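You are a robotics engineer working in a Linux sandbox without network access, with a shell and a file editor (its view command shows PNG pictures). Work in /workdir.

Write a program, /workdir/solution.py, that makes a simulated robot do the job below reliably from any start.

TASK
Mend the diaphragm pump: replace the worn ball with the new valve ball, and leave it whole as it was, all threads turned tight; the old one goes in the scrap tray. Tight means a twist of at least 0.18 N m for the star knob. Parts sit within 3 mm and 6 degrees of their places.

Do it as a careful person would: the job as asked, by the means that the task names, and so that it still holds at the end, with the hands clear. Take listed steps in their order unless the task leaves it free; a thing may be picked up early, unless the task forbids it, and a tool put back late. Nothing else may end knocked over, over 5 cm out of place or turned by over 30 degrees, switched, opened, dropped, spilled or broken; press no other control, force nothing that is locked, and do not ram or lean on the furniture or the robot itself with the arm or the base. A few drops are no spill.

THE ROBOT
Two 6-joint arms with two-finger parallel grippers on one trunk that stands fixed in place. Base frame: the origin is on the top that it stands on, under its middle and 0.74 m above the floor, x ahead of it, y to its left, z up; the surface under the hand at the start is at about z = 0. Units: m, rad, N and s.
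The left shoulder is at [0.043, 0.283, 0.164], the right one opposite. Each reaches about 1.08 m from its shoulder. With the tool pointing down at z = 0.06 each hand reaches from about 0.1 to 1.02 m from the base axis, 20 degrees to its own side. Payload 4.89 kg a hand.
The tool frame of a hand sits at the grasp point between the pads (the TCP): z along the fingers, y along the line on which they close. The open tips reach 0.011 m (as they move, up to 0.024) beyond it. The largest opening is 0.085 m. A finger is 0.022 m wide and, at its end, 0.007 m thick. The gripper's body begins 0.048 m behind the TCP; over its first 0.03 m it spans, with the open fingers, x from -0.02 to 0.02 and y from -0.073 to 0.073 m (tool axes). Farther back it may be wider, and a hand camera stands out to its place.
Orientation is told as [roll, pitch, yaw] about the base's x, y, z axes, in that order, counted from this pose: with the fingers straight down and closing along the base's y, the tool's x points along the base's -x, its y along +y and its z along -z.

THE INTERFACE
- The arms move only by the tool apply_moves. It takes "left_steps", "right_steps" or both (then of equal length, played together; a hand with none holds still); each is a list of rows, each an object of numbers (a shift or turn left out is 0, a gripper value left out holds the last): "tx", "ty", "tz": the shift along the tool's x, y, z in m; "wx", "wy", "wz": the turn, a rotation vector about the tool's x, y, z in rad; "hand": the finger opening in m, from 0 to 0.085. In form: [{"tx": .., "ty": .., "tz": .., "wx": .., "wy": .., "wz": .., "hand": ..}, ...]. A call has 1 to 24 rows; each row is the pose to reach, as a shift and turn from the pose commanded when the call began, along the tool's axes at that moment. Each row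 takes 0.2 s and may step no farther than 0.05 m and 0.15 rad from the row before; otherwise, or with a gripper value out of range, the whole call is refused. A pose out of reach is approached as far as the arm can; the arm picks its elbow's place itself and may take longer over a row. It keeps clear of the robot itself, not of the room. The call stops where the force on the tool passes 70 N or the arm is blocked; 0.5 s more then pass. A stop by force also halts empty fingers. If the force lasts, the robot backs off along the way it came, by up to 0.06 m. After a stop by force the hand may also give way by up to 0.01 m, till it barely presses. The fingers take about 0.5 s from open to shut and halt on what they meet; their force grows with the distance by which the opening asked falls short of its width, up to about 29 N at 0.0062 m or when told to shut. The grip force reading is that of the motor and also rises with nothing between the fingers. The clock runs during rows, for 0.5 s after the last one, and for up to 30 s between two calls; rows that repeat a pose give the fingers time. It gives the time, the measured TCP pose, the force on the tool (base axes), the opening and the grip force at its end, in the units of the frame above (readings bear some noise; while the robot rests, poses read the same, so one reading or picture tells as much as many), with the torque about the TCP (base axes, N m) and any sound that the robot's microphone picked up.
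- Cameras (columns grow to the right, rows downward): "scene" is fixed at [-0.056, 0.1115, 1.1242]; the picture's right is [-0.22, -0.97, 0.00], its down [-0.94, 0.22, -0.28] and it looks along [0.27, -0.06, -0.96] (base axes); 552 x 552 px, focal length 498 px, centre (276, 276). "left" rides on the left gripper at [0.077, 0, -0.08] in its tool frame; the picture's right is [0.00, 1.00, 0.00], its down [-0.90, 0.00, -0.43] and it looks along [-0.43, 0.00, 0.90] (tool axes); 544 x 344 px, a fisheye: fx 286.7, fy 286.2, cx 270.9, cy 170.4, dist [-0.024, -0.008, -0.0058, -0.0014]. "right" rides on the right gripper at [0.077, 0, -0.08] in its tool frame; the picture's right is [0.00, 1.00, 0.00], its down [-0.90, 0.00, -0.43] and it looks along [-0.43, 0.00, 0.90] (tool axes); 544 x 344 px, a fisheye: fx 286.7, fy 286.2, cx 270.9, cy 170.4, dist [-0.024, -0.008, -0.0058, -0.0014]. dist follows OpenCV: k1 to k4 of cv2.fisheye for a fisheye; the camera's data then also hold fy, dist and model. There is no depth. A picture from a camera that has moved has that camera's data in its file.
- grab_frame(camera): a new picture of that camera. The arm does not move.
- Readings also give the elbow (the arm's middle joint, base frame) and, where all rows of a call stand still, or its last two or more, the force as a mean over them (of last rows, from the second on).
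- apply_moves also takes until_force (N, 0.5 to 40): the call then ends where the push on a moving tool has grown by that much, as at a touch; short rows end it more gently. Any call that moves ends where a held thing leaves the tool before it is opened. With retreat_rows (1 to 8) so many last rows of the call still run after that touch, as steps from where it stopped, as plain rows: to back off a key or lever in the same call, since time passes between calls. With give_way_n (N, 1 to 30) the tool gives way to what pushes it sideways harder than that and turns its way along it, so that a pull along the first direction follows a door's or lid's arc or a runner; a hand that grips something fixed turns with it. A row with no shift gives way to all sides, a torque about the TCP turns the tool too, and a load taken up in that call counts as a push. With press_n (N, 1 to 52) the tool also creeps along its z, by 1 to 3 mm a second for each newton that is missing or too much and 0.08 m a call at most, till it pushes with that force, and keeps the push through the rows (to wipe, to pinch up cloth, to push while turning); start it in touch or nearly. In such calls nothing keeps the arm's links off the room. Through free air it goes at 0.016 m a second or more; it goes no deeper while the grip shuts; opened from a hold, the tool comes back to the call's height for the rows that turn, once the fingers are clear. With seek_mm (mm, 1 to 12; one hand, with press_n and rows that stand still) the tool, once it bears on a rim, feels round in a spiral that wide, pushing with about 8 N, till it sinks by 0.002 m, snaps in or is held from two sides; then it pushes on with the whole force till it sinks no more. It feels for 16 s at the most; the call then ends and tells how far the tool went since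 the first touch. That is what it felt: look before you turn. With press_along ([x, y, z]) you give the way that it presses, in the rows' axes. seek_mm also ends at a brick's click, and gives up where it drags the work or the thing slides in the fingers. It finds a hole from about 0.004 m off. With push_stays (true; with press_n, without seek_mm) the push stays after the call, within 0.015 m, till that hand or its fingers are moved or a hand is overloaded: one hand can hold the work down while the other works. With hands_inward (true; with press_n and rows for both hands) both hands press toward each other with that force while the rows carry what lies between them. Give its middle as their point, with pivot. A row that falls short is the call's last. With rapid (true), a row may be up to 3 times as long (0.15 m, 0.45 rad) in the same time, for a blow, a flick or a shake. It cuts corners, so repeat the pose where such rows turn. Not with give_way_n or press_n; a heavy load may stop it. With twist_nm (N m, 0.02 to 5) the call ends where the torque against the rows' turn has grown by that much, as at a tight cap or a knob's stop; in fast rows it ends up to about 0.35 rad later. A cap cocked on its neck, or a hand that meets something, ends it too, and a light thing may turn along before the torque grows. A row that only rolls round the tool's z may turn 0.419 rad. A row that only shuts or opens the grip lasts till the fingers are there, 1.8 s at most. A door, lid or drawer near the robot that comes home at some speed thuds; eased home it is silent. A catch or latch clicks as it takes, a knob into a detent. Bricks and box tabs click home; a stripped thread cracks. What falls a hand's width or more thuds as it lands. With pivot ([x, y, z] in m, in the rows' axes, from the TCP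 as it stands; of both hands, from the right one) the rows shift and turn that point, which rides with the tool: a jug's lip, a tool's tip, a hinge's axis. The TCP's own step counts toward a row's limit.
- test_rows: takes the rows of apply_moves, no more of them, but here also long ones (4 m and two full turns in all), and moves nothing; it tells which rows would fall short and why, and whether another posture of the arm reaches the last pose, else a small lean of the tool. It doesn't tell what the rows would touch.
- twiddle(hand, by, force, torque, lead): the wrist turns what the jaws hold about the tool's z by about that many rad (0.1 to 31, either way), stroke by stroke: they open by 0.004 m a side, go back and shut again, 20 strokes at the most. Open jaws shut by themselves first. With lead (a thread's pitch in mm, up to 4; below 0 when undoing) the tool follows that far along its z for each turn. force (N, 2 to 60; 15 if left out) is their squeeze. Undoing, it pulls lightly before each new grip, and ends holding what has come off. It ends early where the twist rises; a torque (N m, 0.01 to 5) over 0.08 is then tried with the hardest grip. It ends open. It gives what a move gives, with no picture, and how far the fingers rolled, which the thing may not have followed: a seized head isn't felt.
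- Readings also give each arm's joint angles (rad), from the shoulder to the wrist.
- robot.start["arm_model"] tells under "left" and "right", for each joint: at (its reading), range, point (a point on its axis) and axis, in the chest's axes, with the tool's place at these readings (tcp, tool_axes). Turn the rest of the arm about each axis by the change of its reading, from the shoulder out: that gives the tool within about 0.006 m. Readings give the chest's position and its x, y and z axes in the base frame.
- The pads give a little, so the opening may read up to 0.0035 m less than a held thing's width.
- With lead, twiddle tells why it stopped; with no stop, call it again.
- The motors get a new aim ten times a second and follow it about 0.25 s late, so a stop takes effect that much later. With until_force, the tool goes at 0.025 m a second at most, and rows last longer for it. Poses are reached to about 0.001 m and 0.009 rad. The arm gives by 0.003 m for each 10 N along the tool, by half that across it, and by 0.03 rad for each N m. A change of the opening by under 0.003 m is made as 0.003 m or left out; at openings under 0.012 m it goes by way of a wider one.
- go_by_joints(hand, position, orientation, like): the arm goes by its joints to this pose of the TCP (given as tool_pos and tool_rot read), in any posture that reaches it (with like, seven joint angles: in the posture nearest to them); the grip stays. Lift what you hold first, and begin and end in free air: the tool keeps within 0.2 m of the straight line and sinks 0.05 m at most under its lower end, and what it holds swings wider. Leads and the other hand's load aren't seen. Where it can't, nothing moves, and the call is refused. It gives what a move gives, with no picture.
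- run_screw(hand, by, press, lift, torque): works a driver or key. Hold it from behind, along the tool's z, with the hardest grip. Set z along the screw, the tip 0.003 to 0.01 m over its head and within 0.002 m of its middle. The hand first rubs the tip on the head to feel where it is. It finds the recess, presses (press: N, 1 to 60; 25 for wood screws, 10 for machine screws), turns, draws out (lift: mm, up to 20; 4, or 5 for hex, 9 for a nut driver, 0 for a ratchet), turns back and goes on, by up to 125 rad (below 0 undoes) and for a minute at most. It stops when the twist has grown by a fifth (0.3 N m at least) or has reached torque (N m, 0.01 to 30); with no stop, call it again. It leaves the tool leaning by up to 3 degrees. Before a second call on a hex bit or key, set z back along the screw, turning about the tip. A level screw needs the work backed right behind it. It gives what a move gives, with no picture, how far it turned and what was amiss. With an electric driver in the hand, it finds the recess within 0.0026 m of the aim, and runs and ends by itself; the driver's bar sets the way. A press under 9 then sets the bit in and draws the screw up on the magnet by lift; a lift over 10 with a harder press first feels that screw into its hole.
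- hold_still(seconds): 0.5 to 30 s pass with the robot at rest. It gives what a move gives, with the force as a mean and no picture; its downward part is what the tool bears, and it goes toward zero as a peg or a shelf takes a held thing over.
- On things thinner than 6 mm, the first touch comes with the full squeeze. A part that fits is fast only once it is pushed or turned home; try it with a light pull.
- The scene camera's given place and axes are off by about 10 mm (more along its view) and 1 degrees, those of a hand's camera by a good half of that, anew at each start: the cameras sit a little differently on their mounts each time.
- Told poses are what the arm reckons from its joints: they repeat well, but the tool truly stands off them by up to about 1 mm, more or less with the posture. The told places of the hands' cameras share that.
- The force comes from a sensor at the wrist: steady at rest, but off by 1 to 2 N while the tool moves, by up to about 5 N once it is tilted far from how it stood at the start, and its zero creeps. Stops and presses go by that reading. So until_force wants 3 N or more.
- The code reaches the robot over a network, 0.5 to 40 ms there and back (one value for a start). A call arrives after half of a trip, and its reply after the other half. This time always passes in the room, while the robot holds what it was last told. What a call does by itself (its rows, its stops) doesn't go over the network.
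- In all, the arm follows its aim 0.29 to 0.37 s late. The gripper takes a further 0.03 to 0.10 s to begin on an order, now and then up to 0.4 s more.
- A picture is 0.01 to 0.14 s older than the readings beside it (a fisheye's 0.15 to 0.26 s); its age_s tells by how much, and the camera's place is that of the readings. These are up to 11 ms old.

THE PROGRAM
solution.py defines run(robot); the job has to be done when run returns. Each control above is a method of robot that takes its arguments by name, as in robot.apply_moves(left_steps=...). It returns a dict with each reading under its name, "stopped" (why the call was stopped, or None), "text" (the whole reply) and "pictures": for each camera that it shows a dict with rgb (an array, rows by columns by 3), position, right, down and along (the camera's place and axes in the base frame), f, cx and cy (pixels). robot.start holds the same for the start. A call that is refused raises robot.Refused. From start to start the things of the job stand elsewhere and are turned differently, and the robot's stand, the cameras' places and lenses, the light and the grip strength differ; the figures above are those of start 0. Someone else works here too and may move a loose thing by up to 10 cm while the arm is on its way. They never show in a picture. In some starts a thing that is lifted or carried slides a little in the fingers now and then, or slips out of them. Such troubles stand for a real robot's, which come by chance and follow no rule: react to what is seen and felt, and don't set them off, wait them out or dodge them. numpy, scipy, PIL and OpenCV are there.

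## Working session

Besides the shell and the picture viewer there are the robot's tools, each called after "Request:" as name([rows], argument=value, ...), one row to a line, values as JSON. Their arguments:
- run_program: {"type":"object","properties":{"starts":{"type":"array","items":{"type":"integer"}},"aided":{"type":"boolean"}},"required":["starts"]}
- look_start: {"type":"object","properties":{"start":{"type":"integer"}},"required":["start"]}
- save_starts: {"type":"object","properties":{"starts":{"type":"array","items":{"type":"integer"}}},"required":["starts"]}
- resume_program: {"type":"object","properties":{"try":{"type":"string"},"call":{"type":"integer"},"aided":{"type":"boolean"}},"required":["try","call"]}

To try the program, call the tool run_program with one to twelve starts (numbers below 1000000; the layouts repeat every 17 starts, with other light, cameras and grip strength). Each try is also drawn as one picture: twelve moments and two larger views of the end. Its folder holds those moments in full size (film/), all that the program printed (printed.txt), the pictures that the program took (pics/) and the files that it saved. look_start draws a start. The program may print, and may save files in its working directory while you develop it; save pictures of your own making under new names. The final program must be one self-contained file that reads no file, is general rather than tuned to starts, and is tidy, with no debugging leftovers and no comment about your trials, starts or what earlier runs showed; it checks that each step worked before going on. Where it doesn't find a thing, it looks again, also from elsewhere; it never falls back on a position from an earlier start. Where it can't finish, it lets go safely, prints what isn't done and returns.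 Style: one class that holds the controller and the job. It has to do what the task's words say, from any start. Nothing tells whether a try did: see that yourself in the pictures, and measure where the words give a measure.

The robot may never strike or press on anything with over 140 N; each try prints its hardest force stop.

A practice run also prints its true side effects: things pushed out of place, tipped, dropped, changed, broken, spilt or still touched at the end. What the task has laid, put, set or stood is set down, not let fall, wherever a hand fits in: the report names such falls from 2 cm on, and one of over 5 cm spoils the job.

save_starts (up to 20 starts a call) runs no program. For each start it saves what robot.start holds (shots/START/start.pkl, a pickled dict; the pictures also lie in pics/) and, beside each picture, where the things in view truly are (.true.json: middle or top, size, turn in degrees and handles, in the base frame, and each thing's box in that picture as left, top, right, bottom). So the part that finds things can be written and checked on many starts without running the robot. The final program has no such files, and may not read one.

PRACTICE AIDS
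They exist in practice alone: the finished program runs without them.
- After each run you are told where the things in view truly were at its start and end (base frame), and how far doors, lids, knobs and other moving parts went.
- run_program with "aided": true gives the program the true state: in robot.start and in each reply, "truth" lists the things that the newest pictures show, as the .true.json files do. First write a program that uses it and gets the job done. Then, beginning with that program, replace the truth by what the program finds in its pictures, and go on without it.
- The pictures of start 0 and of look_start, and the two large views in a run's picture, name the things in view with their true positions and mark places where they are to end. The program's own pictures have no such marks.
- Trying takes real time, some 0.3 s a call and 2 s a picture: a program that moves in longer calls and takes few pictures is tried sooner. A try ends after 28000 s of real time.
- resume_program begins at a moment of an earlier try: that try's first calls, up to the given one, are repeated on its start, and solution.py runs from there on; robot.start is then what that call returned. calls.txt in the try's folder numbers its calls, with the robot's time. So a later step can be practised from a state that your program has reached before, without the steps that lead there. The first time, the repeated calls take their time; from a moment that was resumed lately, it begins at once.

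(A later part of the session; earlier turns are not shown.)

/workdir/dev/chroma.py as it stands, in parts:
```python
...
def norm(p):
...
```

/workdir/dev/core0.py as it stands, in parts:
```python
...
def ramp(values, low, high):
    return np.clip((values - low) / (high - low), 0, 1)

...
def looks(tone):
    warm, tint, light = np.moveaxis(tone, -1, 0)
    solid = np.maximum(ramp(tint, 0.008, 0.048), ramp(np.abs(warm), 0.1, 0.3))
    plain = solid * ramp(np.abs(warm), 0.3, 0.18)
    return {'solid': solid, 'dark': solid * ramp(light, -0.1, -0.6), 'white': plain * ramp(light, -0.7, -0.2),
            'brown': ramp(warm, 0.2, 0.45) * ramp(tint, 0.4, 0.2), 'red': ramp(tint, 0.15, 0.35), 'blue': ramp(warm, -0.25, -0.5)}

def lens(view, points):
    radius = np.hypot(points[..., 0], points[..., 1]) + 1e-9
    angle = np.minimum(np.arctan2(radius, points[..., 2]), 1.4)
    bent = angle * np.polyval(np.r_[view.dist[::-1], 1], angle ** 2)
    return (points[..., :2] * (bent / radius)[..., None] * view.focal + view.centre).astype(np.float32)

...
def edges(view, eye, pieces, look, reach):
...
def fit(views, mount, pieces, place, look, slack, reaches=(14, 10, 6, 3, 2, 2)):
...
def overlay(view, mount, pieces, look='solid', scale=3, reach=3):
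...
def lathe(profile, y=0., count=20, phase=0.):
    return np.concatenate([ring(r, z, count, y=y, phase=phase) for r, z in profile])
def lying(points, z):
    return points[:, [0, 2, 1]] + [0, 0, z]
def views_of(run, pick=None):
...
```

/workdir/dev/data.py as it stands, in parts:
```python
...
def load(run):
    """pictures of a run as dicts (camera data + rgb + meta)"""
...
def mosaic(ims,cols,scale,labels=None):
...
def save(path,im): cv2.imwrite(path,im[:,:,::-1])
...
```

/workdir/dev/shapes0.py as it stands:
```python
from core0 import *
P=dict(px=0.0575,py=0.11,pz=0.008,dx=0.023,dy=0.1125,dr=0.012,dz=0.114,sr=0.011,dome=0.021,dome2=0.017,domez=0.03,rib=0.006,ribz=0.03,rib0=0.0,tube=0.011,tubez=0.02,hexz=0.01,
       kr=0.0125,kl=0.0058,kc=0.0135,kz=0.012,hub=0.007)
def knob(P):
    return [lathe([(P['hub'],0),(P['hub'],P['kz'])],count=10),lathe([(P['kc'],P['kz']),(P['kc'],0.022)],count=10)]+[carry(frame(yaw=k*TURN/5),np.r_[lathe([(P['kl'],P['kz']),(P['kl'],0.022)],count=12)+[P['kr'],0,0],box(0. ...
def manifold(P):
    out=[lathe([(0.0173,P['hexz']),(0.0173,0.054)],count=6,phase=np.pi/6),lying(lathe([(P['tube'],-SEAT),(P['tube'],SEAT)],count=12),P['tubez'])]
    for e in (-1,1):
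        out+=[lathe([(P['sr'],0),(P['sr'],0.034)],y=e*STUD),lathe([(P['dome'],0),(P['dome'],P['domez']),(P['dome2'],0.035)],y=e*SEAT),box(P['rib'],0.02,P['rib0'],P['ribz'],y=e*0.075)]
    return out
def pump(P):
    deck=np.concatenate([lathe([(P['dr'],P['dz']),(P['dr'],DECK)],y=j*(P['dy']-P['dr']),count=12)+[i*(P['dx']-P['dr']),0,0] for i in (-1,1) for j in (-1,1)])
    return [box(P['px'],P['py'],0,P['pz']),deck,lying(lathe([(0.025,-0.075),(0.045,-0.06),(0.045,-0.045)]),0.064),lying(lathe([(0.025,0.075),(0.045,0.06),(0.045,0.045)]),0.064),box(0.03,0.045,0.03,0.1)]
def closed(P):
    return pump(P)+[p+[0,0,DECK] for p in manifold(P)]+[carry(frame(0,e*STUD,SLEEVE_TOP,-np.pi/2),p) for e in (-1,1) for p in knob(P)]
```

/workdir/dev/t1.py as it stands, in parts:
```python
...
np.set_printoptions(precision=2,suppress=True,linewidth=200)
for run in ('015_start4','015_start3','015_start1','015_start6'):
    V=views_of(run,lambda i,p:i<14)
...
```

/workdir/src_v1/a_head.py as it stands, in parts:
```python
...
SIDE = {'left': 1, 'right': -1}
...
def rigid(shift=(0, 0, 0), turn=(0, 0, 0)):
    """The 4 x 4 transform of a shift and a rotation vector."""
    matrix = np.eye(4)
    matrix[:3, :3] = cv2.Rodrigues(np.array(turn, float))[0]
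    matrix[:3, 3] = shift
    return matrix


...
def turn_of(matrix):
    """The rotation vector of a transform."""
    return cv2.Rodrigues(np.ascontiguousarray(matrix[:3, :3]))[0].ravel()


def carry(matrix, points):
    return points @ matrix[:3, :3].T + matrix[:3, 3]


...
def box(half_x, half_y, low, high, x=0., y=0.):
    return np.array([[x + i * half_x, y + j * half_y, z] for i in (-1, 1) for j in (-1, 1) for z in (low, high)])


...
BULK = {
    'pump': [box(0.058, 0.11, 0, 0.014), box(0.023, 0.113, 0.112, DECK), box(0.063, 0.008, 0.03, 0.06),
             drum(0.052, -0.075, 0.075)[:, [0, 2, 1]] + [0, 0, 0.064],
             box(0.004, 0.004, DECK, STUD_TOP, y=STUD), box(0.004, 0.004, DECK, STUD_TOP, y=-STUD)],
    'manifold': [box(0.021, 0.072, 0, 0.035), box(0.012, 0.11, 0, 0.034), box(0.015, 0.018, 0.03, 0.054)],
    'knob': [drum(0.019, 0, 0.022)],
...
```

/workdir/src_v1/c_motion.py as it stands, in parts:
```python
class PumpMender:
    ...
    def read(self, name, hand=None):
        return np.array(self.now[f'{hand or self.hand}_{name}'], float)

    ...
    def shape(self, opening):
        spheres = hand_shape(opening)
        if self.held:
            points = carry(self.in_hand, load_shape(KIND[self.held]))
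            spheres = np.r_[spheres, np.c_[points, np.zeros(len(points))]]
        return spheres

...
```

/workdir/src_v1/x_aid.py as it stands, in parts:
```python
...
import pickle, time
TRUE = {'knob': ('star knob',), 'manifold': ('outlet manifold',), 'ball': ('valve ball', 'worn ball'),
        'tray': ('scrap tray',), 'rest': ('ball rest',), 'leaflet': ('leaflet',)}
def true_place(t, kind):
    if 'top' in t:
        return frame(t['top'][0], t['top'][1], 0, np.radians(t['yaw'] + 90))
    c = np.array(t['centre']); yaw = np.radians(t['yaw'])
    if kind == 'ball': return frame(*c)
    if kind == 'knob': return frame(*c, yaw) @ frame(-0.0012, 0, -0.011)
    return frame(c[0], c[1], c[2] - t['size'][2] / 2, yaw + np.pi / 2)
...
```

View /workdir/v/a.png

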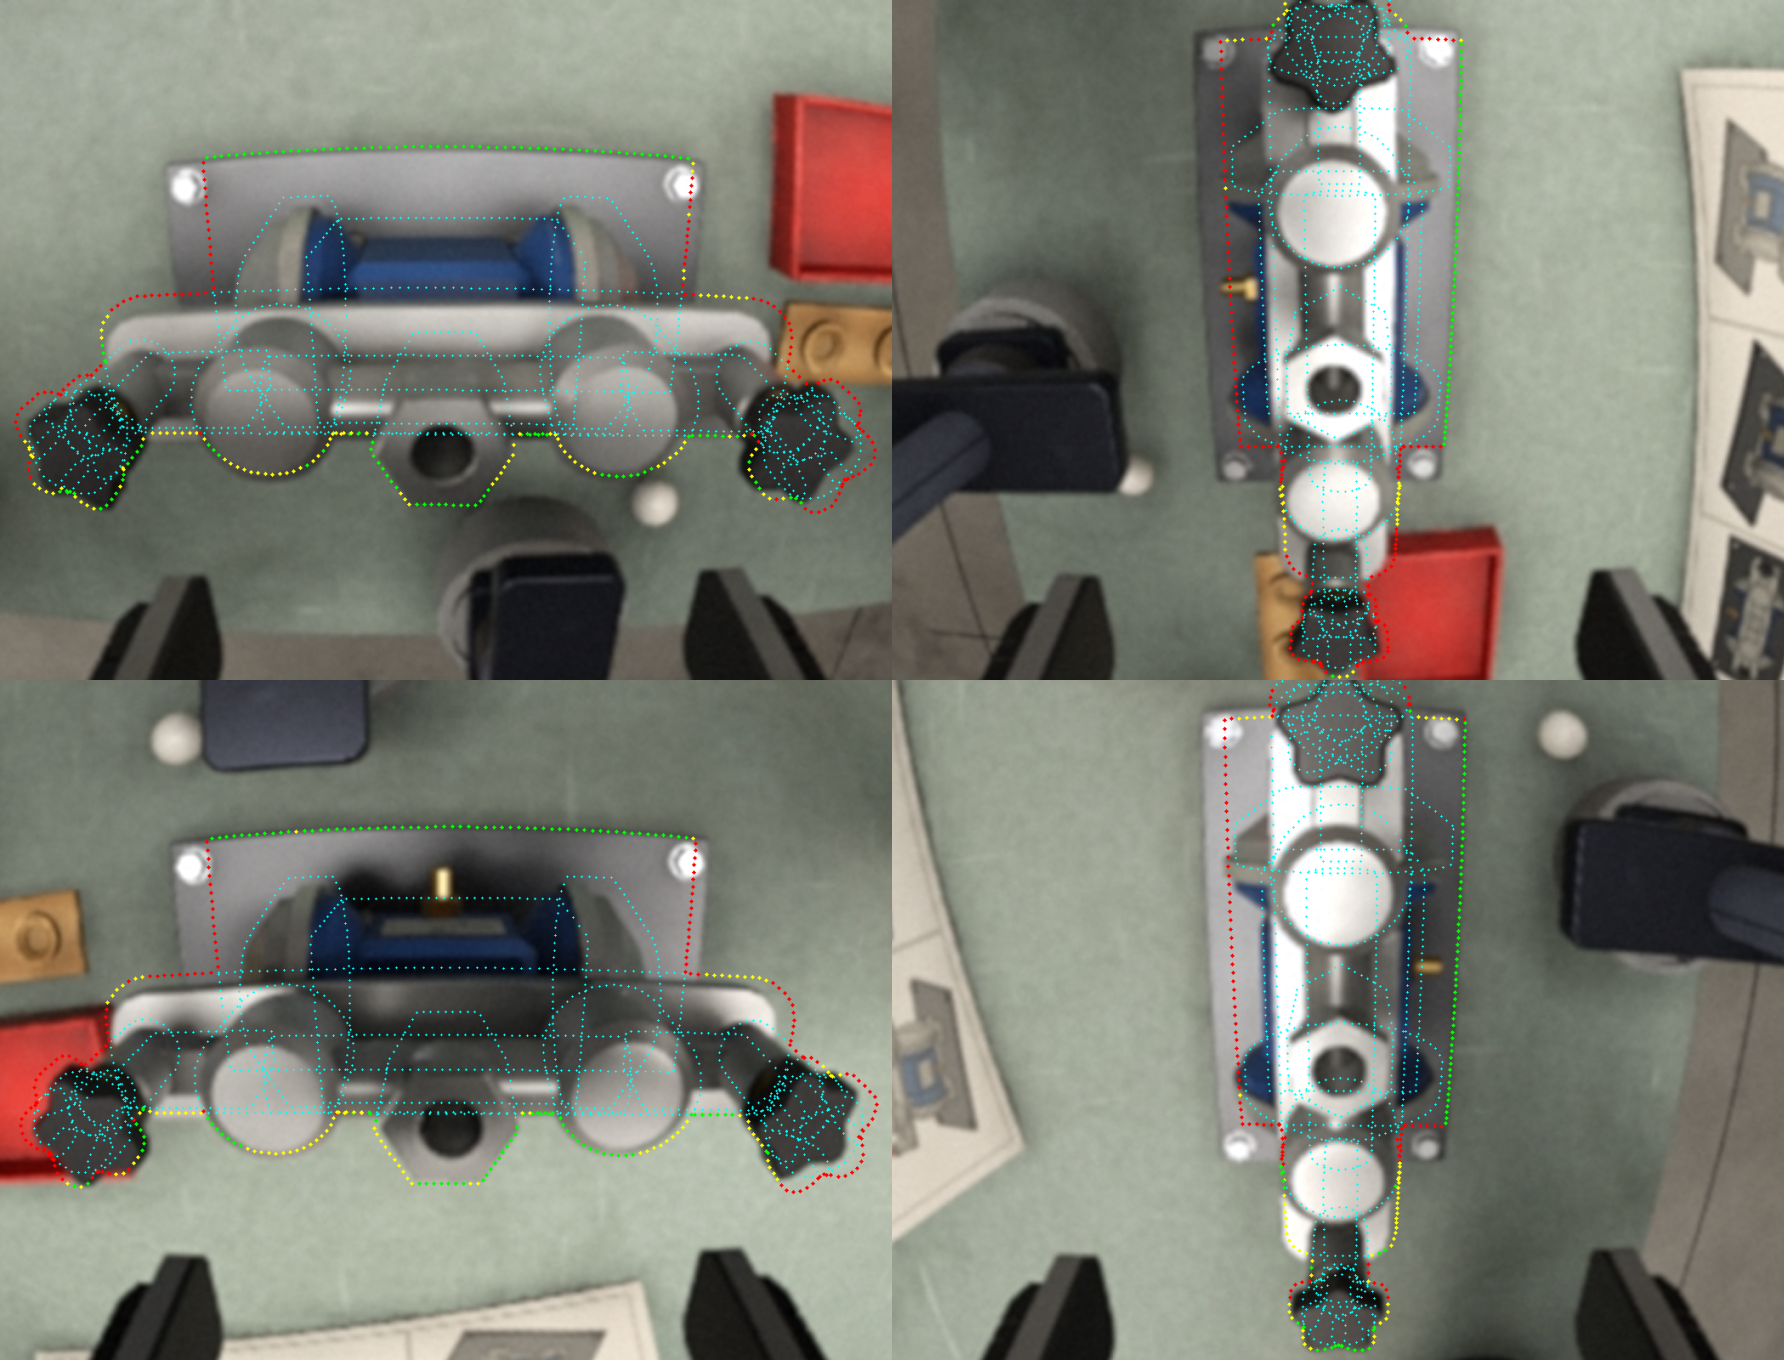

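```bash
cd /workdir/dev; cat > t2.py <<'E'
from shapes0 import *
from data import mosaic,save
import pickle
np.set_printoptions(precision=2,suppress=True,linewidth=200)
P.update(px=0.065,py=0.125,dy=0.11)
def world(P,v,T,tag):
    """pieces that are in the view, from truth"""
    out=[]
    if tag=='pump': return [carry(T,p) for p in closed(P)]
    if tag=='seats': return [carry(T,p) for p in pump(P)]
    for t in v.p['truth']:
        if t['name']=='outlet manifold' and t['centre'][2]<0.05 and 'manifold' in tag: out+=[carry(true_place(t),p) for p in manifold(P)]
        if t['name']=='star knob' and t['centre'][2]<0.02 and t['tilt']<2 and 'knob' in tag: out+=[carry(true_place(t),p) for p in knob(P)]
    return out
groups=[]
for run in ('015_start4','015_start3','015_start1','015_start6'):
    V=views_of(run,lambda i,p:p['tag'] in('pump','seats') or p['tag'].startswith(('again','jaws')))
    t=[t for t in V[8].p['truth'] if t['name']=='outlet manifold'][0]; T=true_place(t); T[2,3]=0
    for h in SIDE:
        vs=[v for v in V if v and v.hand==h and v.tag!='survey' and world(P,v,T,v.tag)]
        pl,m,E,q=fit([v for v in vs if v.tag=='pump'],np.eye(4),closed(P),T,'solid',[0,0,0,0,0,0,.005,.005,.005,.01,.01,.01])
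        groups.append([run,h,vs,T,m])
keys=list(P); P0=dict(P)
for reach in (8,6,4,3,3,2,2,2):
    A=[];b=[];W=[]
    for g,(run,h,vs,T,m) in enumerate(groups):
        for v in vs:
            eye=v.eye@m; pcs=world(P,v,T,v.tag); e=edges(v,eye,pcs,'solid',reach)
            J=np.zeros((len(e.miss),len(keys)+6*len(groups)+1)); lever=e.lever@eye[:3,:3].T
            sup=lambda pcs:np.array([(pcs[k]@l).max() for k,l in zip(e.which,lever)])
            s0=sup(pcs)
            for j,k in enumerate(keys):
                p2=world({**P,k:P[k]+2e-4},v,T,v.tag)
                if any(not np.array_equal(a,c) for a,c in zip(pcs,p2)): J[:,j]=(sup(p2)-s0)/2e-4*0.003
            J[:,len(keys)+6*g:len(keys)+6*g+6]=np.c_[-e.lever*0.005,-np.cross(e.points,e.lever)*0.01]
            J[:,-1]=1
            A.append(J);b.append(e.miss);W.append(e.strength)
    A=np.concatenate(A);b=np.concatenate(b);W=np.concatenate(W);x=np.zeros(A.shape[1])
    for _ in range(4):
        w=W/(1+((b-A@x)/(0.3*reach))**2)/4
        x=np.linalg.solve(A.T@(A*w[:,None])+np.eye(len(x)),A.T@(w*b))
    for j,k in enumerate(keys): P[k]+=x[j]*0.003
    for g,G in enumerate(groups):
        s=x[len(keys)+6*g:len(keys)+6*g+6]; G[4]=G[4]@rigid(s[:3]*0.005,s[3:]*0.01)
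    print(reach,'bias px %.2f'%x[-1],'inl %.2f'%((np.abs(b)<1.2)&(W>0)).mean(),'med %.2f'%np.median(np.abs(b[W>0])))
print({k:round(float(v),4) for k,v in P.items()})
for run,h,vs,T,m in groups: print(run,h,len(vs),m[:3,3]*1000,np.degrees(turn_of(m)))
pickle.dump((P,{(g[0],g[1]):g[4] for g in groups}),open('cal.pkl','wb'))
run,h,vs,T,m=groups[3]
save('/workdir/v/a.png',mosaic([overlay(v,m,world(P,v,T,v.tag))[0:950,400:1300] for v in vs if v.i in (6,7,16,24,39,45)],3,0.65))
E
python3 t2.py
```

```text
8 bias px -0.29 inl 0.53 med 0.96
6 bias px -0.09 inl 0.70 med 0.68
4 bias px 0.00 inl 0.72 med 0.63
3 bias px 0.08 inl 0.73 med 0.61
3 bias px 0.09 inl 0.72 med 0.61
2 bias px 0.12 inl 0.73 med 0.59
2 bias px 0.12 inl 0.73 med 0.59
2 bias px 0.12 inl 0.73 med 0.59
{'px': 0.0651, 'py': 0.1252, 'pz': 0.0099, 'dx': 0.0229, 'dy': 0.1124, 'dr': 0.0138, 'dz': 0.121, 'sr': 0.012, 'dome': 0.021, 'dome2': 0.0186, 'domez': 0.0315, 'rib': 0.0076, 'ribz': 0.0318, 'rib0': 0.0, 'tube': 0.0101, 'tubez': 0.0237, 'hexz': 0.0119, 'kr': 0.012, 'kl': 0.0045, 'kc': 0.0133, 'kz': 0.0181, 'hub': 0.0084}
015_start4 left 12 [-1.95 -1.57 -9.57] [-0.38 -0.08  0.6 ]
015_start4 right 7 [-6.66  4.56 -2.5 ] [-0.1   0.05  0.4 ]
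015_start3 left 7 [ 6.77  8.4  -7.52] [ 0.76 -0.31 -0.12]
015_start3 right 13 [ -4.01 -10.09   5.09] [0.44 0.89 0.57]
015_start1 left 7 [-3.53  2.2  -3.58] [-0.49  0.11 -0.68]
015_start1 right 5 [-2.05  2.89 -1.27] [0.17 0.28 0.41]
015_start6 left 4 [1.01 0.66 4.6 ] [0.54 0.44 0.03]
015_start6 right 4 [-0.95  6.73 -0.36] [-0.05  0.31  0.39]
```

View /workdir/v/a.png

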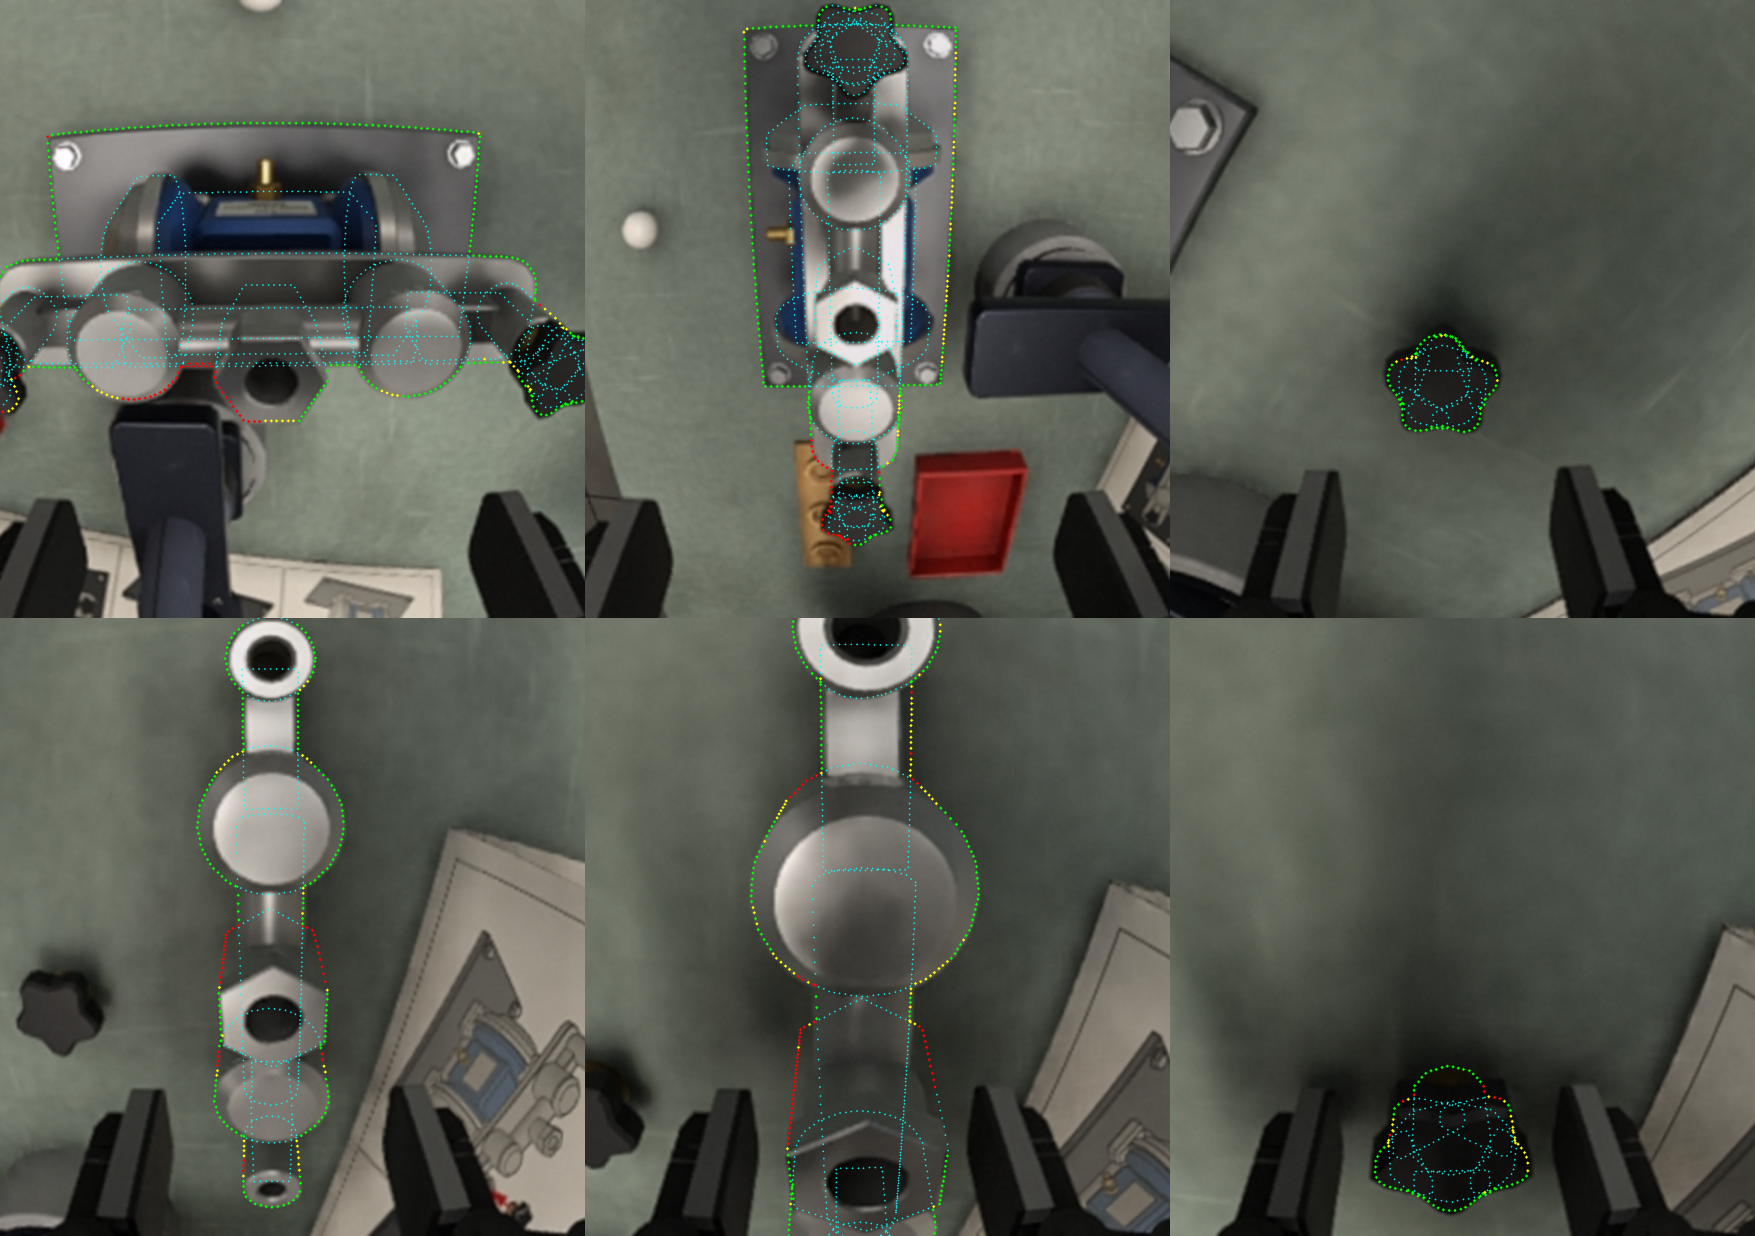

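```bash
cd /workdir/dev; python3 - <<'E'
s=open('core0.py').read()
s=s.replace("""    plain = solid""","""    bright = np.exp(light)
    solid = np.maximum(solid, ramp(bright / (cv2.dilate(bright * (1 - solid), np.ones((7, 7))) + 1e-3), 0.9, 0.2))
    plain = solid""")
open('core0.py','w').write(s)
s=open('shapes0.py').read()
s=s.replace("hexz=0.01","hexz=0.036,neck=0.012,stud=0.004").replace("out=[lathe([(0.0173","out=[lathe([(P['neck'],0.02),(P['neck'],0.04)]),lathe([(0.0173")
s=s.replace("box(P['rib'],0.02,P['rib0']","box(P['rib'],0.02,P['rib0']")
open('shapes0.py','w').write(s)
E
python3 t2.py
```

```text
8 bias px 0.09 inl 0.57 med 0.88
6 bias px 0.18 inl 0.74 med 0.62
4 bias px 0.24 inl 0.73 med 0.62
3 bias px 0.22 inl 0.74 med 0.62
3 bias px 0.22 inl 0.74 med 0.61
2 bias px 0.19 inl 0.75 med 0.59
2 bias px 0.16 inl 0.75 med 0.58
2 bias px 0.16 inl 0.75 med 0.57
{'px': 0.0648, 'py': 0.1248, 'pz': 0.0109, 'dx': 0.0229, 'dy': 0.1124, 'dr': 0.0138, 'dz': 0.1212, 'sr': 0.0121, 'dome': 0.0211, 'dome2': 0.0186, 'domez': 0.0314, 'rib': 0.0075, 'ribz': 0.0318, 'rib0': 0.0, 'tube': 0.0099, 'tubez': 0.0247, 'hexz': 0.054, 'neck': 0.0077, 'stud': 0.004, 'kr': 0.0126, 'kl': 0.0044, 'kc': 0.0133, 'kz': 0.0124, 'hub': 0.0085}
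015_start4 left 12 [-1.83 -1.96 -9.73] [-0.49 -0.08  0.56]
015_start4 right 7 [-6.63  4.1  -2.6 ] [-0.22  0.05  0.38]
015_start3 left 7 [ 6.88  8.38 -7.74] [ 0.72 -0.33 -0.06]
015_start3 right 13 [ -4.04 -10.37   4.97] [0.36 0.9  0.54]
015_start1 left 7 [-3.38  1.77 -3.86] [-0.6   0.09 -0.69]
015_start1 right 5 [-2.07  2.67 -1.22] [0.11 0.29 0.38]
015_start6 left 4 [1.23 0.66 4.55] [0.51 0.4  0.03]
015_start6 right 4 [-0.95  6.54 -0.46] [-0.11  0.31  0.38]
```

View /workdir/v/a.png

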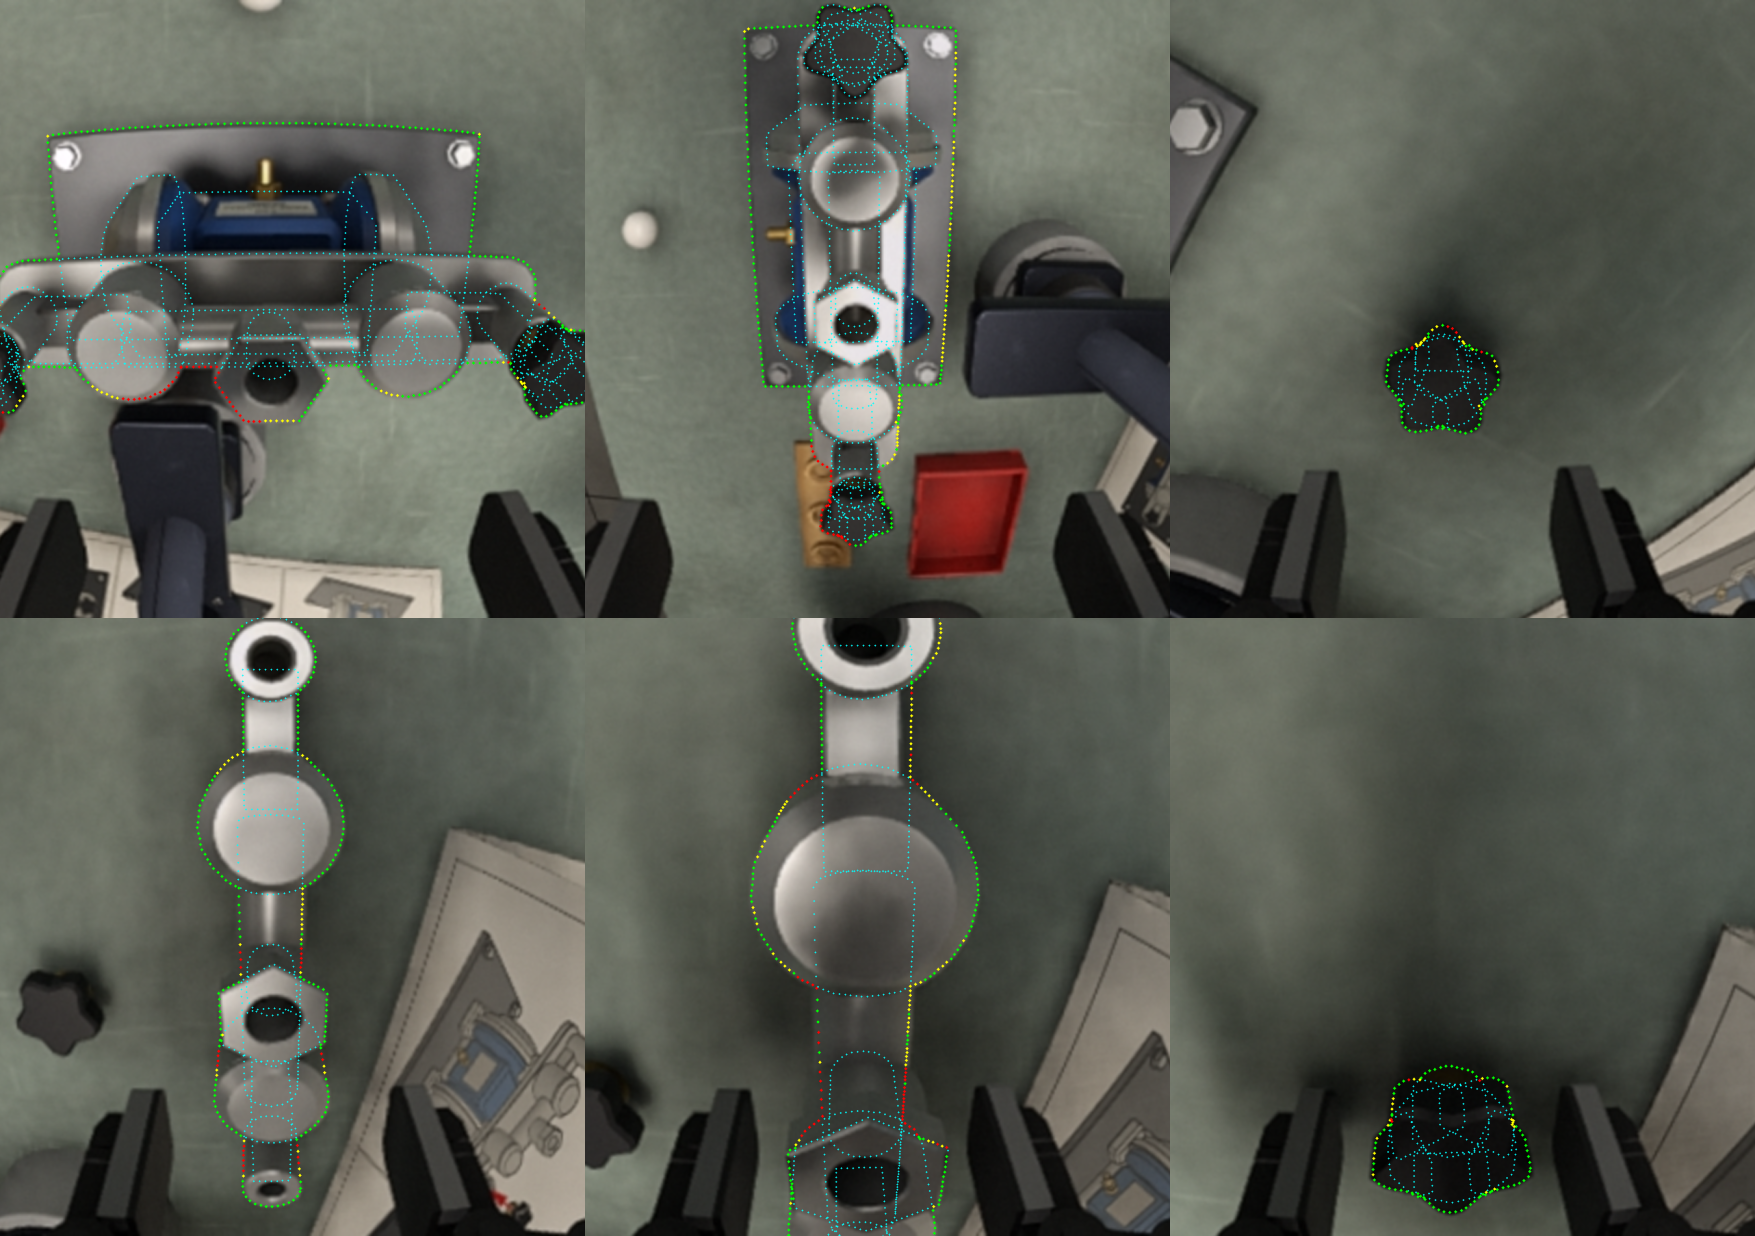

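```bash
cd /workdir/dev; cat > t3.py <<'E'
from shapes0 import *
from data import mosaic,save
import pickle
P,M=pickle.load(open('cal.pkl','rb'))
P.update(neck=0.013,hexz=0.042,dz=0.116,rib=0.007,ribz=0.032)
def crop(v,m,centre,half,pieces,size=520):
    """pinhole view toward centre, with wire overlay"""
    eye=v.eye@m; d=centre-eye[:3,3]; dist=np.linalg.norm(d); z=d/dist; x=np.cross(z,[0,0,1]); x/=np.linalg.norm(x); y=np.cross(z,x)
    g=np.linspace(-half,half,size); X,Y=np.meshgrid(g,g)
    pts=centre+X[...,None]*x+Y[...,None]*y
    im=cv2.remap(v.rgb,lens(v,carry(np.linalg.inv(eye),pts)),None,cv2.INTER_CUBIC)
    im=(255*(im/255.)**0.6).astype(np.uint8)
    for p in pieces:
        q=(p-eye[:3,3])@np.array([x,y,z]).T; u=(q[:,:2]/q[:,2:]*dist/half+1)*(size-1)/2
        cv2.polylines(im,[(cv2.convexHull(u.astype(np.float32))*8).astype(np.int32)],True,(255,255,0),1,cv2.LINE_AA,3)
    return im
def body(P):
    out=[box(0.065,0.125,0,0.01),box(0.026,0.034,0.036,0.1)]
    for e in (-1,1): out.append(lying(lathe([(0.03,e*0.034),(0.044,e*0.046),(0.046,e*0.048),(0.046,e*0.056),(0.038,e*0.066),(0.02,e*0.075)]),0.066))
    return out+pump(P)[1:2]
if __name__=='__main__':
  ims=[]
  for run,idx in (('015_start3',(27,33,16,43)),('015_start4',(33,32,38,43)),('015_start1',(16,19,24,26))):
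    V=views_of(run,lambda i,p:i in idx or i==8)
    t=[t for t in V[8].p['truth'] if t['name']=='outlet manifold'][0]; T=true_place(t); T[2,3]=0
    for i in idx:
        if i>=len(V): continue
        v=V[i]; ims.append(crop(v,M[run,v.hand],T[:3,3]+[0,0,0.06],0.1,[carry(T,p) for p in body(P)]))
  save('/workdir/v/a.png',mosaic(ims,4,0.85))
E
python3 t3.py
```

```text
(no output)
```

View /workdir/v/a.png

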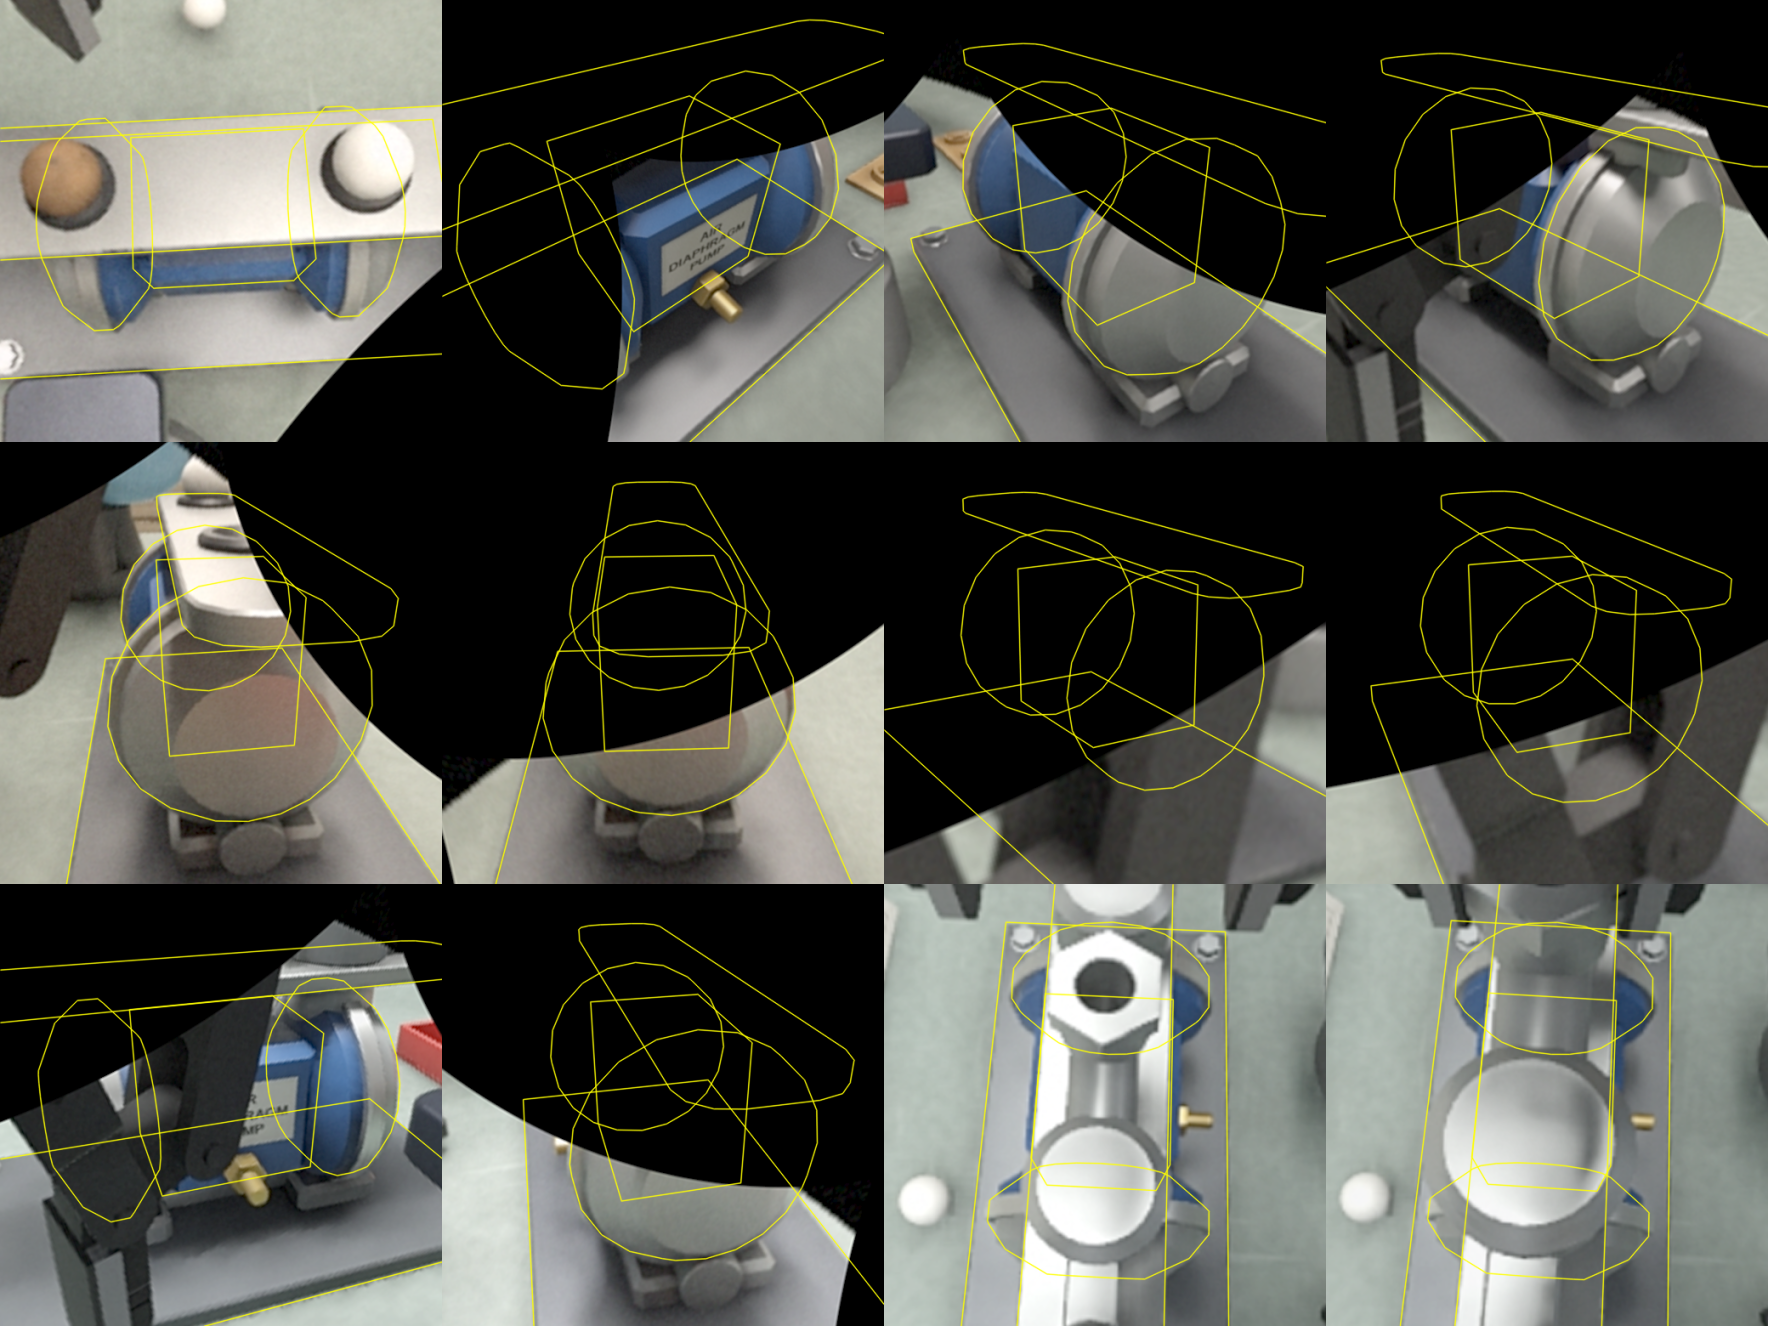

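```bash
cd /workdir/dev; cat > t4.py <<'E'
from t3 import *
leaf=lambda xt,xb:[np.r_[box(0.002,0.21,0,0.001,x=-0.0945),box(0.002,0.21,0.264,0.265,x=xt)],box((xb+0.0965)/2,0.21,0,0.003,x=(xb-0.0965)/2)]
ims=[]
for run,idx in (('015_start4',(1,4)),('015_start3',(1,4)),('015_start6',(1,3))):
    V=views_of(run,lambda i,p:i in idx)
    for i in idx:
        v=V[i]; t=[t for t in v.p['truth'] if t['name']=='leaflet'][0]; T=true_place(t); print(t)
        ims.append(crop(v,M[run,v.hand],T[:3,3]+[0,0,0.1],0.3,[carry(T,p) for p in leaf(0.0945,0.0965)]))
V=views_of('015_start4',lambda i,p:i<14)
for i in (7,9,10): ims.append(crop(V[i],M['015_start4',V[i].hand],np.array([-0.01,0,0.09]),0.12,BULK['trunk']))
save('/workdir/v/a.png',mosaic(ims,3,1))
E
python3 t4.py
```

```text
Traceback (most recent call last):
  File "/workdir/dev/t4.py", line 7, in <module>
    v=V[i]; t=[t for t in v.p['truth'] if t['name']=='leaflet'][0]; T=true_place(t); print(t)
              ~~~~~~~~~~~~~~~~~~~~~~~~~~~~~~~~~~~~~~~~~~~~~~~~~^^^
IndexError: list index out of range
```

View /workdir/v/a.png

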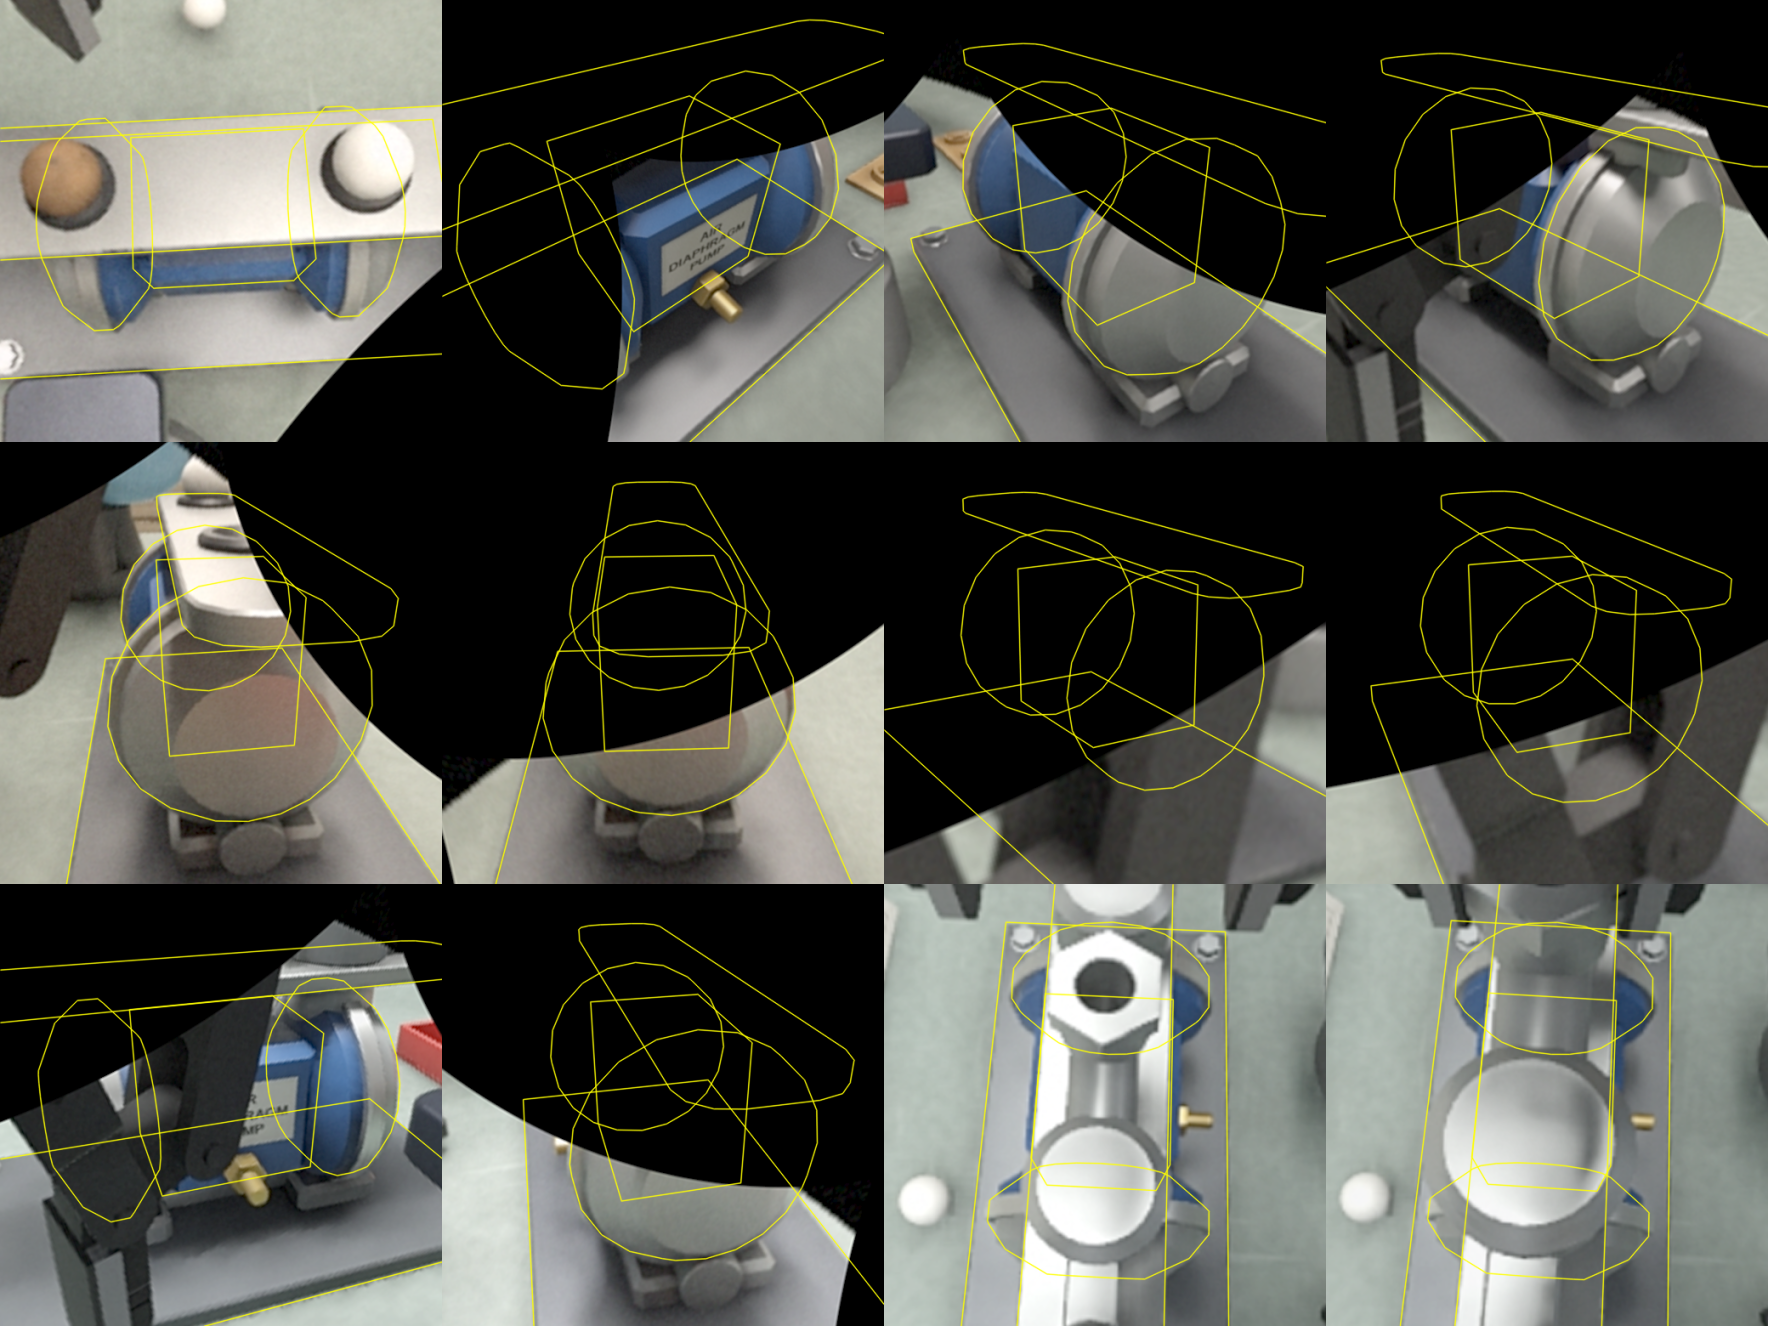

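```bash
cd /workdir/dev; sed -i "s/V=views_of(run,lambda i,p:i in idx)/V=views_of(run,lambda i,p:i<6)/; s/t=\[t for t in v.p\['truth'\] if/t=[t for u in V[:6] for t in u.p['truth'] if/" t4.py; python3 t4.py && echo ok
```

```text
{'name': 'leaflet', 'centre': [0.487, -0.021, 0.133], 'size': [0.42, 0.193, 0.265], 'yaw': -79.0, 'tilt': 0, 'foot_top_z': [0.0, 0.265]}
{'name': 'leaflet', 'centre': [0.487, -0.021, 0.133], 'size': [0.42, 0.193, 0.265], 'yaw': -79.0, 'tilt': 0, 'foot_top_z': [0.0, 0.265]}Traceback (most recent call last):
  File "/workdir/dev/t4.py", line 7, in <module>
    v=V[i]; t=[t for u in V[:6] for t in u.p['truth'] if t['name']=='leaflet'][0]; T=true_place(t); print(t)
              ~~~~~~~~~~~~~~~~~~~~~~~~~~~~~~~~~~~~~~~~~~~~~~~~~~~~~~~~~~~~~~~~^^^
IndexError: list index out of range
```

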